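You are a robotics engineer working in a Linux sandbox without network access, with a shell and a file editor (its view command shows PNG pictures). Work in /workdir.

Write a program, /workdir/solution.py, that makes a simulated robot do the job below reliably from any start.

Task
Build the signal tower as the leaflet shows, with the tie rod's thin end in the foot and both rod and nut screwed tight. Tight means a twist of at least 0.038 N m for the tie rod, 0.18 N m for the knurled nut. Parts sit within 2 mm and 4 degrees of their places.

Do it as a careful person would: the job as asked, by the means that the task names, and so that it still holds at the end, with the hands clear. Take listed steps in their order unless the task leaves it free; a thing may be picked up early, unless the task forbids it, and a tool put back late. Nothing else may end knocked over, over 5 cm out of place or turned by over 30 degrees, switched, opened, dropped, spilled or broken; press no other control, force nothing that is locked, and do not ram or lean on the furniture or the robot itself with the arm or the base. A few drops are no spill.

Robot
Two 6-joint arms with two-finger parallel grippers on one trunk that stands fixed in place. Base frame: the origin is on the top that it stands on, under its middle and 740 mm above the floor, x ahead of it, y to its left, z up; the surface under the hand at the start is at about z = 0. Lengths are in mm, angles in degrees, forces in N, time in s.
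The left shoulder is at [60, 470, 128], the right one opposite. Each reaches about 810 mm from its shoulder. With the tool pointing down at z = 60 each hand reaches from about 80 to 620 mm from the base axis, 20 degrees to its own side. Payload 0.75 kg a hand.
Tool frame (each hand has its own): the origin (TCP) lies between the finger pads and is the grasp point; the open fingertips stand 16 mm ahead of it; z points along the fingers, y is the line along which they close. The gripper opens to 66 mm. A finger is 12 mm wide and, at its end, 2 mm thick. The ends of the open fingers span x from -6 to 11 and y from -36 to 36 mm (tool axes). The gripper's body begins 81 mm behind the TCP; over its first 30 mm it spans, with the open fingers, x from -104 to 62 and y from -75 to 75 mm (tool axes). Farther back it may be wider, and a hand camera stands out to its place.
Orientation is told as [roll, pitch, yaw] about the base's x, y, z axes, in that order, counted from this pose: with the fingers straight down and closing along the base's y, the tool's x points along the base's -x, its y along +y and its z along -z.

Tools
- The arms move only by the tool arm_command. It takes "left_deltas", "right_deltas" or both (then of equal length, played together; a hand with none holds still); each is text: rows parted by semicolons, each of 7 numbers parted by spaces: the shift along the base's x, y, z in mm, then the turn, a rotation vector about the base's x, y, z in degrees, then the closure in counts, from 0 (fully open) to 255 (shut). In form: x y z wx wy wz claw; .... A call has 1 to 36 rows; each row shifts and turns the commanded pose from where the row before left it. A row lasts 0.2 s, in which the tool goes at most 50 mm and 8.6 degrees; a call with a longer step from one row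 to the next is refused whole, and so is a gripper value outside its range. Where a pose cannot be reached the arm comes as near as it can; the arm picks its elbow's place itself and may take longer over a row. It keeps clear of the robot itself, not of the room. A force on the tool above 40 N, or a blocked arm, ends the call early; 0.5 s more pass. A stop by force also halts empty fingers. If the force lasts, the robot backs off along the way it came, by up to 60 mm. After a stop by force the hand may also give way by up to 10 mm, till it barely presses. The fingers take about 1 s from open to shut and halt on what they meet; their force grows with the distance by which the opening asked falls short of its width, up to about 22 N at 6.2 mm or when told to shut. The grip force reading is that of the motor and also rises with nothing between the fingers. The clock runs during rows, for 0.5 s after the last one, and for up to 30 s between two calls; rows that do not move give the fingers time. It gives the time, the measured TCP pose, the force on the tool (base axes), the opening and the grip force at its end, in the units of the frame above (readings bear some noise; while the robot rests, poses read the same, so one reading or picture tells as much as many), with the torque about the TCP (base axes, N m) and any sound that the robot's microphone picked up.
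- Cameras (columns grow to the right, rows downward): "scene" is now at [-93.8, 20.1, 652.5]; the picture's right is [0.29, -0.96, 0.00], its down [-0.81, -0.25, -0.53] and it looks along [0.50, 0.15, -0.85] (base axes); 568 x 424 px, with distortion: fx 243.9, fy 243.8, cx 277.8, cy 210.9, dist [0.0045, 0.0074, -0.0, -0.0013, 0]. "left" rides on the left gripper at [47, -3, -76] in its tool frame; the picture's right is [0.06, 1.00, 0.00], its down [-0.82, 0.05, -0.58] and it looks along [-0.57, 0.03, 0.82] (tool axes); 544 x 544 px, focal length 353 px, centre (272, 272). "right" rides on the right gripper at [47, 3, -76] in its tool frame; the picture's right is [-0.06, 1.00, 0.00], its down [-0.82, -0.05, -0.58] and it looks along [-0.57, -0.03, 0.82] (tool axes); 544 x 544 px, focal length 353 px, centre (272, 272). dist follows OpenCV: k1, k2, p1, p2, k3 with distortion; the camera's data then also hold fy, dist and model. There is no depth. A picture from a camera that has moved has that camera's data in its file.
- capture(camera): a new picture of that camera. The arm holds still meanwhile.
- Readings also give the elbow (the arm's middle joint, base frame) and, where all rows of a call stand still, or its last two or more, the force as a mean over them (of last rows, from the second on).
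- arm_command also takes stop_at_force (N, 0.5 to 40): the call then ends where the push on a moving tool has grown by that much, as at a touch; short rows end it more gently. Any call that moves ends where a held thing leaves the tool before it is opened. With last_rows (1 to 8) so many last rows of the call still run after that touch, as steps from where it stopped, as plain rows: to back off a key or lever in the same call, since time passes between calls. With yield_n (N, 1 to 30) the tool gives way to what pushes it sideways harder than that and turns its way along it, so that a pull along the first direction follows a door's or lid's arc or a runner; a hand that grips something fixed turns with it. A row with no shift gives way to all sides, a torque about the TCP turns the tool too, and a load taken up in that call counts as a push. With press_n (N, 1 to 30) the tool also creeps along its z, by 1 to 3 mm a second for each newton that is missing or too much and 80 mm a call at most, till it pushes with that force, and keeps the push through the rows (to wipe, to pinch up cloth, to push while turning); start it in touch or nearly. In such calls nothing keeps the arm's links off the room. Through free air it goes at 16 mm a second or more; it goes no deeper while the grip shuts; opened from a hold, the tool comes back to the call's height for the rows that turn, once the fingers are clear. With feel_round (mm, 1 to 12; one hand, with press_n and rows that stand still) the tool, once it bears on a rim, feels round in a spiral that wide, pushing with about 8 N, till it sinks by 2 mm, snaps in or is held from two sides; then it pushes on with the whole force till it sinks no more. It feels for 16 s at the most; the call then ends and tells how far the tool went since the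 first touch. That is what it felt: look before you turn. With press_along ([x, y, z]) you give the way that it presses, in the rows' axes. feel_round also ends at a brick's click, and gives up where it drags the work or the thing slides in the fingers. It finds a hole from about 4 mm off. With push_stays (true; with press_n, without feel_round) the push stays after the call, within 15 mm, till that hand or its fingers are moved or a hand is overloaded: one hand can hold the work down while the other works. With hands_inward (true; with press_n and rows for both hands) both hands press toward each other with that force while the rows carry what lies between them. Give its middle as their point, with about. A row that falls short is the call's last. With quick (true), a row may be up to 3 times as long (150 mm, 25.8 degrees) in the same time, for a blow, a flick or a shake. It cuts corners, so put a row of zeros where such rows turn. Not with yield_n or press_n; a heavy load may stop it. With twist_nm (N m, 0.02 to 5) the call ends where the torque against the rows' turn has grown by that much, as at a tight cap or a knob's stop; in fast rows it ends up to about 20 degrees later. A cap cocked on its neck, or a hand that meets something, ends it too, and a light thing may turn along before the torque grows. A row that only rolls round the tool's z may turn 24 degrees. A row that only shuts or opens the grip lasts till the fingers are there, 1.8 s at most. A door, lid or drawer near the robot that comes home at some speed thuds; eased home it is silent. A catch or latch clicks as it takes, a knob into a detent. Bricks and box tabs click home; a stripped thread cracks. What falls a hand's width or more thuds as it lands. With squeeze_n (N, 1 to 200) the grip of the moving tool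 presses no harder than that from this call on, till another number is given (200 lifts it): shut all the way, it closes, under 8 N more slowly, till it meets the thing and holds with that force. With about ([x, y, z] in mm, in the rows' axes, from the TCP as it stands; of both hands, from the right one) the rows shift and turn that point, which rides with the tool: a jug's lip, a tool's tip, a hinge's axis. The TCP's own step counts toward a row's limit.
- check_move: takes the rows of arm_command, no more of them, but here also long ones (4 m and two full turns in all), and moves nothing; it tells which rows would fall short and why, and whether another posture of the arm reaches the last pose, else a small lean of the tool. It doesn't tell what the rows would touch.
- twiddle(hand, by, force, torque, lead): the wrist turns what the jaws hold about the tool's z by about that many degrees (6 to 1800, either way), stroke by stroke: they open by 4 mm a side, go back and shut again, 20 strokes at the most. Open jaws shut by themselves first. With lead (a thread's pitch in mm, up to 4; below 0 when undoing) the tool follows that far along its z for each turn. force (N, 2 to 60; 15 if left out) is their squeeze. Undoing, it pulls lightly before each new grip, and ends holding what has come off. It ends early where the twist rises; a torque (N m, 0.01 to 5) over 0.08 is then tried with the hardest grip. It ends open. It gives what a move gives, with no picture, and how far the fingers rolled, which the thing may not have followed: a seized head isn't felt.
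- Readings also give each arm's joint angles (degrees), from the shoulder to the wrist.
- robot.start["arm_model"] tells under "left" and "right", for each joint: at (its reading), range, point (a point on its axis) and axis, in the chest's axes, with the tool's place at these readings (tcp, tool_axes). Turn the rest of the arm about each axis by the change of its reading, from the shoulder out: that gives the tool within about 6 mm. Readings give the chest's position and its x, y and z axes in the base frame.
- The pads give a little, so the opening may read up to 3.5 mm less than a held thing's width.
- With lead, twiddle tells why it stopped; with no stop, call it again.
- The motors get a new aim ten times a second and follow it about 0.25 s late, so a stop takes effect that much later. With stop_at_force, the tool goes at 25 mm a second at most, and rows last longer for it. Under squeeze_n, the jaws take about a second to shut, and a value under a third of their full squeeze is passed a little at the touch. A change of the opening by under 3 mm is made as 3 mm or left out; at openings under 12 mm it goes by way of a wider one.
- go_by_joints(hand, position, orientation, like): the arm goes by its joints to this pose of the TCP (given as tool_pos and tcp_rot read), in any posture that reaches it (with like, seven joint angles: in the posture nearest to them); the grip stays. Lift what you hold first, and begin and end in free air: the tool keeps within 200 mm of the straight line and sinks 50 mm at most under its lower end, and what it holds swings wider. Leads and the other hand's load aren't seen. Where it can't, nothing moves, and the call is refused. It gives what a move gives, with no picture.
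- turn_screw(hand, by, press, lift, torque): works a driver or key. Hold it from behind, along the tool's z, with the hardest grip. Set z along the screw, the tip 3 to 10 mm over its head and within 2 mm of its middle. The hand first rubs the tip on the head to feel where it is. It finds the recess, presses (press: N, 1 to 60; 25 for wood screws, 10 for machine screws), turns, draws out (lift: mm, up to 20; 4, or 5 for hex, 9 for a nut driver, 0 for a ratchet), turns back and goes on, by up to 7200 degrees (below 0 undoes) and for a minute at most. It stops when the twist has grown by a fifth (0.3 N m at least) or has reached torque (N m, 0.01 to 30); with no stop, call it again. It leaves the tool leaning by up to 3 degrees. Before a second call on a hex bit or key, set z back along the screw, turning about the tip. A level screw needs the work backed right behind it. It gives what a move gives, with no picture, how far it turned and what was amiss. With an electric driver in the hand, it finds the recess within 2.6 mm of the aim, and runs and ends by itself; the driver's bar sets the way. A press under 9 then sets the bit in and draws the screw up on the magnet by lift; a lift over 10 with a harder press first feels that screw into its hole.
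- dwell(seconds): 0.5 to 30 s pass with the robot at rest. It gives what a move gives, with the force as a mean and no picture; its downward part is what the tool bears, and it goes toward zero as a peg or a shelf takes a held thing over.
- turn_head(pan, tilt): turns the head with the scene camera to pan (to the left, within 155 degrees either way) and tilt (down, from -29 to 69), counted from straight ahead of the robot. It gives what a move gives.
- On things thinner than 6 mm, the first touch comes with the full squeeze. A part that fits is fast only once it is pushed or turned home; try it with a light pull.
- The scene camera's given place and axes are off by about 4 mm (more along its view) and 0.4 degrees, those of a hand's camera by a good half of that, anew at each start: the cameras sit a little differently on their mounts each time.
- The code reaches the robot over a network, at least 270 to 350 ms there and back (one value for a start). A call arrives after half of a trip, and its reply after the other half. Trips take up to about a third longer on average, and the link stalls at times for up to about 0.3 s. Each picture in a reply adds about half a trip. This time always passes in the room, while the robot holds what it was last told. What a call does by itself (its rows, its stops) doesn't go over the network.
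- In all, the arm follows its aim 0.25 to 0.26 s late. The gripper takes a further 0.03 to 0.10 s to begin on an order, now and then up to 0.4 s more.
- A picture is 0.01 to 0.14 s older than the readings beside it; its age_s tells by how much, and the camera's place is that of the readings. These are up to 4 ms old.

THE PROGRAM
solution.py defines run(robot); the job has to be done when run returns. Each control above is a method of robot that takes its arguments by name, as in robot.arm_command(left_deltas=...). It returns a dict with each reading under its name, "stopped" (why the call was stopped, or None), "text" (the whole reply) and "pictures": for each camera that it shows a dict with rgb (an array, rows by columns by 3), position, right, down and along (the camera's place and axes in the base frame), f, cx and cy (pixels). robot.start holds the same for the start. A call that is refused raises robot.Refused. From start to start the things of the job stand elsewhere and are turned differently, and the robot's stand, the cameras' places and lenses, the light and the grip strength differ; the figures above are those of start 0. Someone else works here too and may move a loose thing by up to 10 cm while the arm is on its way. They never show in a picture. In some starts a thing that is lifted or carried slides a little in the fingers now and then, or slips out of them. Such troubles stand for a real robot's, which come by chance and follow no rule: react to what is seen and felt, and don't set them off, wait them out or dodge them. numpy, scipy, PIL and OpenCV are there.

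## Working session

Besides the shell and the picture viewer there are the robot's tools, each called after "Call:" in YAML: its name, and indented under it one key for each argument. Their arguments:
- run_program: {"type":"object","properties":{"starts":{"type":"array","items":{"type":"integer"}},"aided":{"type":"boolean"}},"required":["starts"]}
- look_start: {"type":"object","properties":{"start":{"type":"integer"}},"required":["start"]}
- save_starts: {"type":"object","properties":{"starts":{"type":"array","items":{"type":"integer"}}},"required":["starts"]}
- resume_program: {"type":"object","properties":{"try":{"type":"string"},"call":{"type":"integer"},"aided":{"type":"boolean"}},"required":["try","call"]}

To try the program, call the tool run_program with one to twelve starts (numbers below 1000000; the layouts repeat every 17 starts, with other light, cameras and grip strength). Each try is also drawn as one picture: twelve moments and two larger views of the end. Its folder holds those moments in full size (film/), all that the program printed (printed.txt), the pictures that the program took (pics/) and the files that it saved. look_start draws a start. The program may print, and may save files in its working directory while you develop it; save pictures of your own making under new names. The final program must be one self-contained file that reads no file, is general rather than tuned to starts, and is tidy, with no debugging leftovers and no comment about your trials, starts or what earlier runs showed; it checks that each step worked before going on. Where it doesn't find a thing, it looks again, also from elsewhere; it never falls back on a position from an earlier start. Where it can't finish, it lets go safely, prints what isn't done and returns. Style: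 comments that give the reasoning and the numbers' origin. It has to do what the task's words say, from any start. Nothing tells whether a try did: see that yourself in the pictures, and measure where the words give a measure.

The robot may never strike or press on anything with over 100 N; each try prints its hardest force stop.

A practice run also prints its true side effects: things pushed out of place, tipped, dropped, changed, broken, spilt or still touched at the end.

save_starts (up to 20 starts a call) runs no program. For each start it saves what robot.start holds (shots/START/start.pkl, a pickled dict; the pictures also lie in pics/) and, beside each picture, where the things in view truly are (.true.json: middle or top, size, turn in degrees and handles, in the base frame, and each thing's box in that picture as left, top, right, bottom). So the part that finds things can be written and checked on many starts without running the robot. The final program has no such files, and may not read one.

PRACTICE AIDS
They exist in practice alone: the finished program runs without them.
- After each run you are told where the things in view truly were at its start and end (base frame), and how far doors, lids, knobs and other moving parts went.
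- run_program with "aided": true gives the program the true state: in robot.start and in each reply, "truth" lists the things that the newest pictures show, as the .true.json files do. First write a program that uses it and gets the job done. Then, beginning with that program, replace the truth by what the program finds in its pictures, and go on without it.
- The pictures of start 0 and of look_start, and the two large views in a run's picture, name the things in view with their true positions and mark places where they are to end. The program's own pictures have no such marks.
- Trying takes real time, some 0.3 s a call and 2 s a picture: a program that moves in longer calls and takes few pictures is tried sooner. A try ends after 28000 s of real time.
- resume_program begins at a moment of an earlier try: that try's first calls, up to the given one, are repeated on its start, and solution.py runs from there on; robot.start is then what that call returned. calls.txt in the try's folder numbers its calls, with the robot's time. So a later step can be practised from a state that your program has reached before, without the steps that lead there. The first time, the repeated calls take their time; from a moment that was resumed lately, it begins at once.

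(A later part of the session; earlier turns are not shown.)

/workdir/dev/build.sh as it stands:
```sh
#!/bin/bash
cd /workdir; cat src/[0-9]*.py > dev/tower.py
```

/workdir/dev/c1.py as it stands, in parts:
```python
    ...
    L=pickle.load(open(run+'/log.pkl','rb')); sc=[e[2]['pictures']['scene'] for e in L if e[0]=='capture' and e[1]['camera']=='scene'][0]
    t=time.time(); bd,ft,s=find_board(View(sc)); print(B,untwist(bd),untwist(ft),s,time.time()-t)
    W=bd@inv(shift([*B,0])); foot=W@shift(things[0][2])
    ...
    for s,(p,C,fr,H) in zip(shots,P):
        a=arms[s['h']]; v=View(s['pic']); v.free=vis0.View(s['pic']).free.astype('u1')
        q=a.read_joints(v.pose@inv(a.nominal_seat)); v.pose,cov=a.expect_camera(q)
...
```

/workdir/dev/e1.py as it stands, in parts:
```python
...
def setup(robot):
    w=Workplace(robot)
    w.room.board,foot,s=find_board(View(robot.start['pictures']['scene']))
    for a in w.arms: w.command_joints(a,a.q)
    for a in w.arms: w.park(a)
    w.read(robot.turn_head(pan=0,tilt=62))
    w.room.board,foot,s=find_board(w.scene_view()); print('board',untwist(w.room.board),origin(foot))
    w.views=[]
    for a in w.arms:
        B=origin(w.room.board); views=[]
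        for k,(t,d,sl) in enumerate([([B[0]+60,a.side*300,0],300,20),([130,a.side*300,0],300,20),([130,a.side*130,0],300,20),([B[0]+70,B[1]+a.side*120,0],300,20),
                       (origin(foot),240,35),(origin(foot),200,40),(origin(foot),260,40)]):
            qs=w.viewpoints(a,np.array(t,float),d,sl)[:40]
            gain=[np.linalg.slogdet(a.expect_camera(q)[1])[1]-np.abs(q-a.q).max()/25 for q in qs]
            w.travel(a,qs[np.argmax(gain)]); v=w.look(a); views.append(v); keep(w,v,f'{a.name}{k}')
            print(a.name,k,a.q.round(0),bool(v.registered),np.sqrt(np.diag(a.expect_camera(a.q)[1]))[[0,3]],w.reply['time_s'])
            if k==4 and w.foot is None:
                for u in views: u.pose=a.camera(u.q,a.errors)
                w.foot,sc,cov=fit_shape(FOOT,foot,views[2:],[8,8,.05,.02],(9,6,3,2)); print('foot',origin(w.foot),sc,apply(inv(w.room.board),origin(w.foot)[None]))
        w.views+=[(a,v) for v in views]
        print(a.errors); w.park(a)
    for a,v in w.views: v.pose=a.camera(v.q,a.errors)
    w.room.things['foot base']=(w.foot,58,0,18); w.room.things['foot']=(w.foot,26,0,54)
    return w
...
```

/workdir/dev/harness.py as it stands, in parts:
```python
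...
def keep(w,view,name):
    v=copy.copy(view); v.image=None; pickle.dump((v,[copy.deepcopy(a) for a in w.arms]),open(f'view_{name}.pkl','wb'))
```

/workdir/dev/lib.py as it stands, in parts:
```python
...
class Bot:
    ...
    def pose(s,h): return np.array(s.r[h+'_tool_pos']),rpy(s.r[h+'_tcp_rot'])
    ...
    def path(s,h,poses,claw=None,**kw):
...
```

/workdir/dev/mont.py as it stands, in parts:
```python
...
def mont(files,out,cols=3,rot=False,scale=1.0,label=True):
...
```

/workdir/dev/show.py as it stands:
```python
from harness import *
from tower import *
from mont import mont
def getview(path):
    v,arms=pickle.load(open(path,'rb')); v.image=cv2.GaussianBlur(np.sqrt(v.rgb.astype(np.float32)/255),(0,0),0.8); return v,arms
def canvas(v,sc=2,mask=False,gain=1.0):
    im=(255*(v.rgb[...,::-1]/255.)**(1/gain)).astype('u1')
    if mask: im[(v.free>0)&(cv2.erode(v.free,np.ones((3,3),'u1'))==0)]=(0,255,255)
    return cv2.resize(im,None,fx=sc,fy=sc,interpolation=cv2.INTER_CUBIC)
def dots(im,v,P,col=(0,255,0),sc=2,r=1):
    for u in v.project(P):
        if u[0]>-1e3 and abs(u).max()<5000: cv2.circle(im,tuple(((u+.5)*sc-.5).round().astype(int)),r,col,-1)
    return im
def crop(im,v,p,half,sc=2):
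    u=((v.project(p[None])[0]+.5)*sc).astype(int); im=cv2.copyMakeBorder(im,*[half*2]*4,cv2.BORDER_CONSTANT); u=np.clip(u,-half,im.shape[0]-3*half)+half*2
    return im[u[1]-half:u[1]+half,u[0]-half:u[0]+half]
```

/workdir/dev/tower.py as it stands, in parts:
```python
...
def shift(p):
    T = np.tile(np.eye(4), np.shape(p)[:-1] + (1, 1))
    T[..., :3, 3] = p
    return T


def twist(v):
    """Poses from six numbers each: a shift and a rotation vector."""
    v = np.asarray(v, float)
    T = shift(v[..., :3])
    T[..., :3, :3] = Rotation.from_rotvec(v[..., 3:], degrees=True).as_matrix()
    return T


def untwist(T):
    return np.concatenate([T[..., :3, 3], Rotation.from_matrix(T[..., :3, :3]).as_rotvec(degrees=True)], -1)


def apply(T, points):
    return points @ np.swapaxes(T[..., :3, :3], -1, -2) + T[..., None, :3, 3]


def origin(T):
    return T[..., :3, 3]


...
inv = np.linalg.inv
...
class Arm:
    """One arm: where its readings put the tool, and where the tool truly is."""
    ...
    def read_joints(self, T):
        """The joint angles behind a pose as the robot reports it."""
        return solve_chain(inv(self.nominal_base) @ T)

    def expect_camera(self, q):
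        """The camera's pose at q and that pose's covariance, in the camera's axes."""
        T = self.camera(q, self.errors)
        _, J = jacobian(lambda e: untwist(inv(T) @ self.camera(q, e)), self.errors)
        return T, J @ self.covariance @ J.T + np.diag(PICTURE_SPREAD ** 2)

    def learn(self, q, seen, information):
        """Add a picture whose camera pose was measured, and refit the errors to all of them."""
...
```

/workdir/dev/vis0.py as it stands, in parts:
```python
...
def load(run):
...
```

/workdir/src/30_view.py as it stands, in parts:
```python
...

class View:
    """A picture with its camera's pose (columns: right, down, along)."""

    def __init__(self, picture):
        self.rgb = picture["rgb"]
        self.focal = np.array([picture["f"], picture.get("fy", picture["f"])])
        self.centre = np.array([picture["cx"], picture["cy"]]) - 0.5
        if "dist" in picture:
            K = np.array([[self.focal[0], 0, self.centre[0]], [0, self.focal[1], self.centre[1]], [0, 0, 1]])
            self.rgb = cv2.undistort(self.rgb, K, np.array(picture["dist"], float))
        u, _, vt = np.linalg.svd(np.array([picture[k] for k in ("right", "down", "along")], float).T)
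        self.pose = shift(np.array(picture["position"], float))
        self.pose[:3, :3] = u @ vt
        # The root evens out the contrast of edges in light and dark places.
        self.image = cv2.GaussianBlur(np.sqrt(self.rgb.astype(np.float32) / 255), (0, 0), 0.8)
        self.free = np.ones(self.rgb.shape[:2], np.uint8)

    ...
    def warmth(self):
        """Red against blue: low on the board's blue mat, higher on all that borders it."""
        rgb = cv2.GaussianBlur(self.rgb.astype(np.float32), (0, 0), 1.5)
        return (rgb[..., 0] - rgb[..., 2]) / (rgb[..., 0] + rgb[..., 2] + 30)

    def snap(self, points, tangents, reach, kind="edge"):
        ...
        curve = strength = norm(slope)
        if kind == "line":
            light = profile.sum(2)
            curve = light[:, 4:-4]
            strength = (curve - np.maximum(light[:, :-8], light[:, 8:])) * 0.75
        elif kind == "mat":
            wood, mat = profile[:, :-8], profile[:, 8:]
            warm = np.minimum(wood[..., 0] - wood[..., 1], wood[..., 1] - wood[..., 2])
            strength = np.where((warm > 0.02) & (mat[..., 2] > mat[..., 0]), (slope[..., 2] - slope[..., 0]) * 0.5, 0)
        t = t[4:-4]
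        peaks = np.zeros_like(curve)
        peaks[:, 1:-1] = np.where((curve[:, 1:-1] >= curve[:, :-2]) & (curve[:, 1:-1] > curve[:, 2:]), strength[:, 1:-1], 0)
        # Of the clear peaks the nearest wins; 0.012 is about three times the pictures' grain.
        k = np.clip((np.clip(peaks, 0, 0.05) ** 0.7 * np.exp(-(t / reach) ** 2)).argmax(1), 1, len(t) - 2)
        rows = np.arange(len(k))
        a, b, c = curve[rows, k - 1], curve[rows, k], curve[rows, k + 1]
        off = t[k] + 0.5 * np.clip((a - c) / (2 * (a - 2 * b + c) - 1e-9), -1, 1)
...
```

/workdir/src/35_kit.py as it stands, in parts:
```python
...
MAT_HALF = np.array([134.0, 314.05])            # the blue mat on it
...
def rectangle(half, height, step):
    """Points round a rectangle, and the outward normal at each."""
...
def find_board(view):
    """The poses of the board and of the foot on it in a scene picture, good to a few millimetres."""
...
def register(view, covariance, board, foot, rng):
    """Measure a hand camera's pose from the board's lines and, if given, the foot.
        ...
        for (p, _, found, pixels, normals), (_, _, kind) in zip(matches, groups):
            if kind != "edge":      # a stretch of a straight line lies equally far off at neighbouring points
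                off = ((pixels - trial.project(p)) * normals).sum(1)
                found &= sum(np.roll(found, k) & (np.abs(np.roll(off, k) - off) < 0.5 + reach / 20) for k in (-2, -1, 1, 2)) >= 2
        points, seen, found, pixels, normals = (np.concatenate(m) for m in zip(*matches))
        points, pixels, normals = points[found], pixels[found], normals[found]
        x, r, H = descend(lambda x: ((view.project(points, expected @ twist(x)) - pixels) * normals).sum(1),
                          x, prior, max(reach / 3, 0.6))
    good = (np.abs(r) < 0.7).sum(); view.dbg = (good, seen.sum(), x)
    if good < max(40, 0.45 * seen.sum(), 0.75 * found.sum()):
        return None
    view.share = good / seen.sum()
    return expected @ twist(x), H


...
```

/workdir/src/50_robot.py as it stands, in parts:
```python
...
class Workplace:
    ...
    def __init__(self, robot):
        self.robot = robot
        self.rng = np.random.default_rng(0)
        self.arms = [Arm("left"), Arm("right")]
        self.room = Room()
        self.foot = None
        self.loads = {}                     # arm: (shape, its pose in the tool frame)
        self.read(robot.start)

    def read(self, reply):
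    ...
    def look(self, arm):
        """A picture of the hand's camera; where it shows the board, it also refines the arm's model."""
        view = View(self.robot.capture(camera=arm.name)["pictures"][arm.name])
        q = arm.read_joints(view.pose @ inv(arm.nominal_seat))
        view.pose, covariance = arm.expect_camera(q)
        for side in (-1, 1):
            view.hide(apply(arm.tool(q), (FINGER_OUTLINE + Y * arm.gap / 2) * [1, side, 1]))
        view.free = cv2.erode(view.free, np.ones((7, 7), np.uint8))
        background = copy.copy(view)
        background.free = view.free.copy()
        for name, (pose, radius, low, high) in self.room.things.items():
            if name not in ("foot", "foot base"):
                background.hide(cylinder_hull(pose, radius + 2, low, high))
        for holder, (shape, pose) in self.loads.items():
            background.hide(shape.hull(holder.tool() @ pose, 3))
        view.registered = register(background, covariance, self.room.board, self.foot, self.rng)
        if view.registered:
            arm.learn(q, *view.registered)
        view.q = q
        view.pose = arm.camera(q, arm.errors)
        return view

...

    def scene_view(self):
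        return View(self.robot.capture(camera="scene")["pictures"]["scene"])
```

```bash
cd /workdir; python3 - <<'E'
p='/workdir/src/30_view.py'; s=open(p).read()
s=s.replace('''class View:
    """A picture with its camera's pose (columns: right, down, along)."""

    def __init__(self, picture):
        self.rgb = picture["rgb"]
''','''def colour_cast(picture):
    """A camera's tint, from the robot's own neutral black: it fills a tenth or more of any picture."""
    pixels = cv2.blur(picture["rgb"], (5, 5)).reshape(-1, 3).astype(float)
    grey = pixels[np.argsort(pixels.sum(1))[len(pixels) // 50:len(pixels) // 8]].mean(0)
    return grey / grey.mean()


class View:
    """A picture, freed of its tint, with its camera's pose (columns: right, down, along)."""

    def __init__(self, picture, cast):
        self.rgb = (picture["rgb"] / cast).astype(np.float32)
''')
s=s.replace("np.sqrt(self.rgb.astype(np.float32) / 255)","np.sqrt(self.rgb / 255)").replace("cv2.GaussianBlur(self.rgb.astype(np.float32), (0, 0), 1.5)","cv2.GaussianBlur(self.rgb, (0, 0), 1.5)")
s=s.replace("warm > 0.02","warm > 0.01")
open(p,'w').write(s)
p='/workdir/src/50_robot.py'; s=open(p).read()
s=s.replace('''        self.read(robot.start)
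''','''        self.casts = {camera: colour_cast(picture) for camera, picture in robot.start["pictures"].items()}
        self.read(robot.start)
''')
s=s.replace('''View(self.robot.capture(camera=arm.name)["pictures"][arm.name])''','''self.capture(arm.name)''')
s=s.replace('''    def scene_view(self):
        return View(self.robot.capture(camera="scene")["pictures"]["scene"])
''','''    def capture(self, camera):
        return View(self.robot.capture(camera=camera)["pictures"][camera], self.casts[camera])
''')
open(p,'w').write(s)
p='/workdir/dev/c1.py'; s=open(p).read()
s=s.replace("View(sc))","View(sc,colour_cast(sc)))").replace("v=View(s['pic']);","v=View(s['pic'],colour_cast(L[0][2]['pictures'][s['h']]));")
open(p,'w').write(s)
p='/workdir/dev/e1.py'; s=open(p).read()
s=s.replace("View(robot.start['pictures']['scene'])","View(robot.start['pictures']['scene'],w.casts['scene'])").replace("w.scene_view()","w.capture('scene')")
open(p,'w').write(s)
p='/workdir/dev/harness.py'; s=open(p).read()
s=s.replace("v.image=None;","v.image=None; v.rgb=np.clip(v.rgb.round(),0,255).astype('u1');")
open(p,'w').write(s)
p='/workdir/dev/show.py'; s=open(p).read()
s=s.replace("v.image=cv2.GaussianBlur(np.sqrt(v.rgb.astype(np.float32)/255)","v.rgb=v.rgb.astype('f4'); v.image=cv2.GaussianBlur(np.sqrt(v.rgb/255)").replace("im=(255*(v.rgb[...,::-1]/255.)**(1/gain))","im=(255*np.clip(v.rgb[...,::-1]/255.,0,1)**(1/gain))")
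open(p,'w').write(s)
E
dev/build.sh; python3 dev/c1.py | grep None | cut -c1-100; python3 - <<'E'
import sys; sys.path.insert(0,'/workdir/dev')
from show import *
import json
for s in range(0,34):
    st=pickle.load(open(f'/workdir/shots/{s}/start.pkl','rb')); p=st['pictures']['scene']; c=colour_cast(p); m=np.median(p['rgb'].reshape(-1,3),0)
    T={t['name']:t for t in json.load(open(f'/workdir/shots/{s}/pics/000_scene.true.json'))['things']}
    b,f,sc=find_board(View(p,c)); B=np.array(T['tower kit board']['centre'][:2])
    print(s,(c/(m/m.mean())),untwist(b)[[0,1,5]]-[*B,0],apply(inv(b),origin(f)[None])[0,:2],'%.2f'%sc)
E
```

```text
left 0.80 pred [ 5.7   5.2   3.36  1.72 -0.7   4.27] sd [13.3   2.96] reg None 0.21
left 0.77 pred [ 2.04 -0.84  0.16  0.12  0.16  0.07] sd [0.61 0.1 ] reg None 0.03
left 0.39 pred [-9.83 -4.61  2.88  0.87 -1.82 -9.71] sd [0.71 0.15] reg None 0.06
left 0.90 pred [ 3.99 -1.17 -0.67  0.01 -0.26  0.05] sd [0.6 0.1] reg None 0.02
left 0.88 pred [ 2.69  0.41  0.22  0.   -0.2   0.04] sd [0.54 0.09] reg None 0.03
left 0.84 pred [ 2.4  -0.39 -0.74  0.01 -0.16  0.03] sd [0.5  0.09] reg None 0.03
right 0.91 pred [ 2.86  5.55 -3.34 -0.15  0.17  0.02] sd [17.98  3.61] reg None 0.21
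right 0.72 pred [-0.15  0.19 -0.16  0.06  0.06  0.04] sd [0.45 0.08] reg None 0.03
left 0.73 pred [ 2.79  6.56  8.04  0.33 -0.6  -0.27] sd [2.05 0.27] reg None 0.12
left 0.94 pred [ 2.72 -2.57  0.39 -0.12 -0.12  0.09] sd [0.6  0.09] reg None 0.03
left 0.79 pred [-0.65  5.52  1.83 -0.13  0.06  0.05] sd [0.71 0.14] reg None 0.06
left 0.75 pred [6.13 4.5  1.39 0.28 0.06 0.23] sd [0.72 0.14] reg None 0.08
left 0.85 pred [ 5.1  -1.48  0.06 -0.01 -0.04 -0.  ] sd [0.47 0.09] reg None 0.03
left 0.79 pred [ 6.16  4.07  1.83  0.16 -0.13 -0.  ] sd [0.6  0.12] reg None 0.06
left 0.86 pred [ 4.15 -1.16 -0.08 -0.07 -0.06 -0.06] sd [0.49 0.09] reg None 0.03
left 0.88 pred [ 5.45  0.13 -0.13 -0.06 -0.14 -0.07] sd [0.48 0.09] reg None 0.03
left 0.82 pred [ 3.84 -0.71 -0.95 -0.07 -0.06 -0.01] sd [0.46 0.08] reg None 0.03
right 0.75 pred [ -5.27 -13.05  -4.94   0.07   0.36   0.74] sd [7.   2.43] reg None 0.21
right 0.66 pred [-1.5  -0.03  0.35  0.13  0.22  0.01] sd [2.4  0.23] reg None 0.12
0 [1.   1.   1.01] [-5.05 -2.98 -0.6 ] [-44.  -1.] 0.36
1 [0.98 0.99 1.03] [-5.93  4.   -0.4 ] [-44.  -6.] 0.12
2 [1. 1. 1.] [ 0.  -1.   0.2] [-43.   1.] 0.41
3 [0.98 0.99 1.03] [9.  1.  0.2] [-43.   1.] 0.25Traceback (most recent call last):
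  File "<stdin>", line 7, in <module>
KeyError: 'tower kit board'
```

```bash
cd /workdir; python3 - <<'E'
p='/workdir/src/35_kit.py'; s=open(p).read()
s=s.replace("view.dbg = (good, seen.sum(), x)","view.dbg = (good, seen.sum(), found.sum(), x, points, r)")
open(p,'w').write(s)
E
dev/build.sh; cat > dev/c6.py <<'E'
from show import *
import vis0
ims=[]
for run in ('runs/006_start1','runs/006_start13'):
    things,B,shots=vis0.load(run); P=pickle.load(open(run+'/poses2.pkl','rb')); L=pickle.load(open(run+'/log.pkl','rb'))
    bd=shift([*B,0]); foot=shift(things[0][2]); a=Arm('left'); rng=np.random.default_rng(0)
    for s,(p,C,fr,H) in list(zip(shots,P))[:4]:
        v=View(s['pic'],colour_cast(L[0][2]['pictures'][s['h']])); v.free=vis0.View(s['pic']).free.astype('u1')
        q=a.read_joints(v.pose@inv(a.nominal_seat)); v.pose,cov=a.expect_camera(q); Tt=shift(p); Tt[:3,:3]=C.T
        r=register(v,cov,bd,foot,rng); v.pose=v.pose@twist(v.dbg[3]); print(v.dbg[:3],bool(r),untwist(inv(Tt)@v.pose))
        if r: a.learn(q,*r)
        im=canvas(v,1); dots(im,v,apply(bd,rectangle(MAT_HALF,9,12)[0]),(255,0,0),sc=1); g=np.abs(v.dbg[5])<.7; dots(im,v,v.dbg[4][g],sc=1); dots(im,v,v.dbg[4][~g],(0,0,255),sc=1); ims.append(im)
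mont(ims,'/tmp/m.png',4,scale=.8)
E
python3 dev/c6.py
```

```text
(np.int64(154), np.int64(465), np.int64(199)) False [-4.84 21.01 24.6   0.33  1.27  1.63]
(np.int64(297), np.int64(424), np.int64(363)) True [-1.7   7.04 -0.22  0.93  0.55  0.08]
(np.int64(300), np.int64(434), np.int64(368)) True [ 0.69  5.05 -1.51  0.69  0.09  0.03]
(np.int64(344), np.int64(380), np.int64(355)) True [-0.01 -0.49 -0.07 -0.12 -0.01  0.03]
(np.int64(254), np.int64(428), np.int64(326)) True [1.48 1.58 0.25 0.25 0.08 0.03]
(np.int64(160), np.int64(220), np.int64(163)) True [ 0.83  0.94 -1.91  0.28 -0.21 -0.12]
(np.int64(250), np.int64(426), np.int64(326)) True [1.62 1.77 0.57 0.27 0.09 0.07]
(np.int64(255), np.int64(468), np.int64(281)) True [ 0.33 -0.26 -0.21 -0.02 -0.05 -0.08]
```

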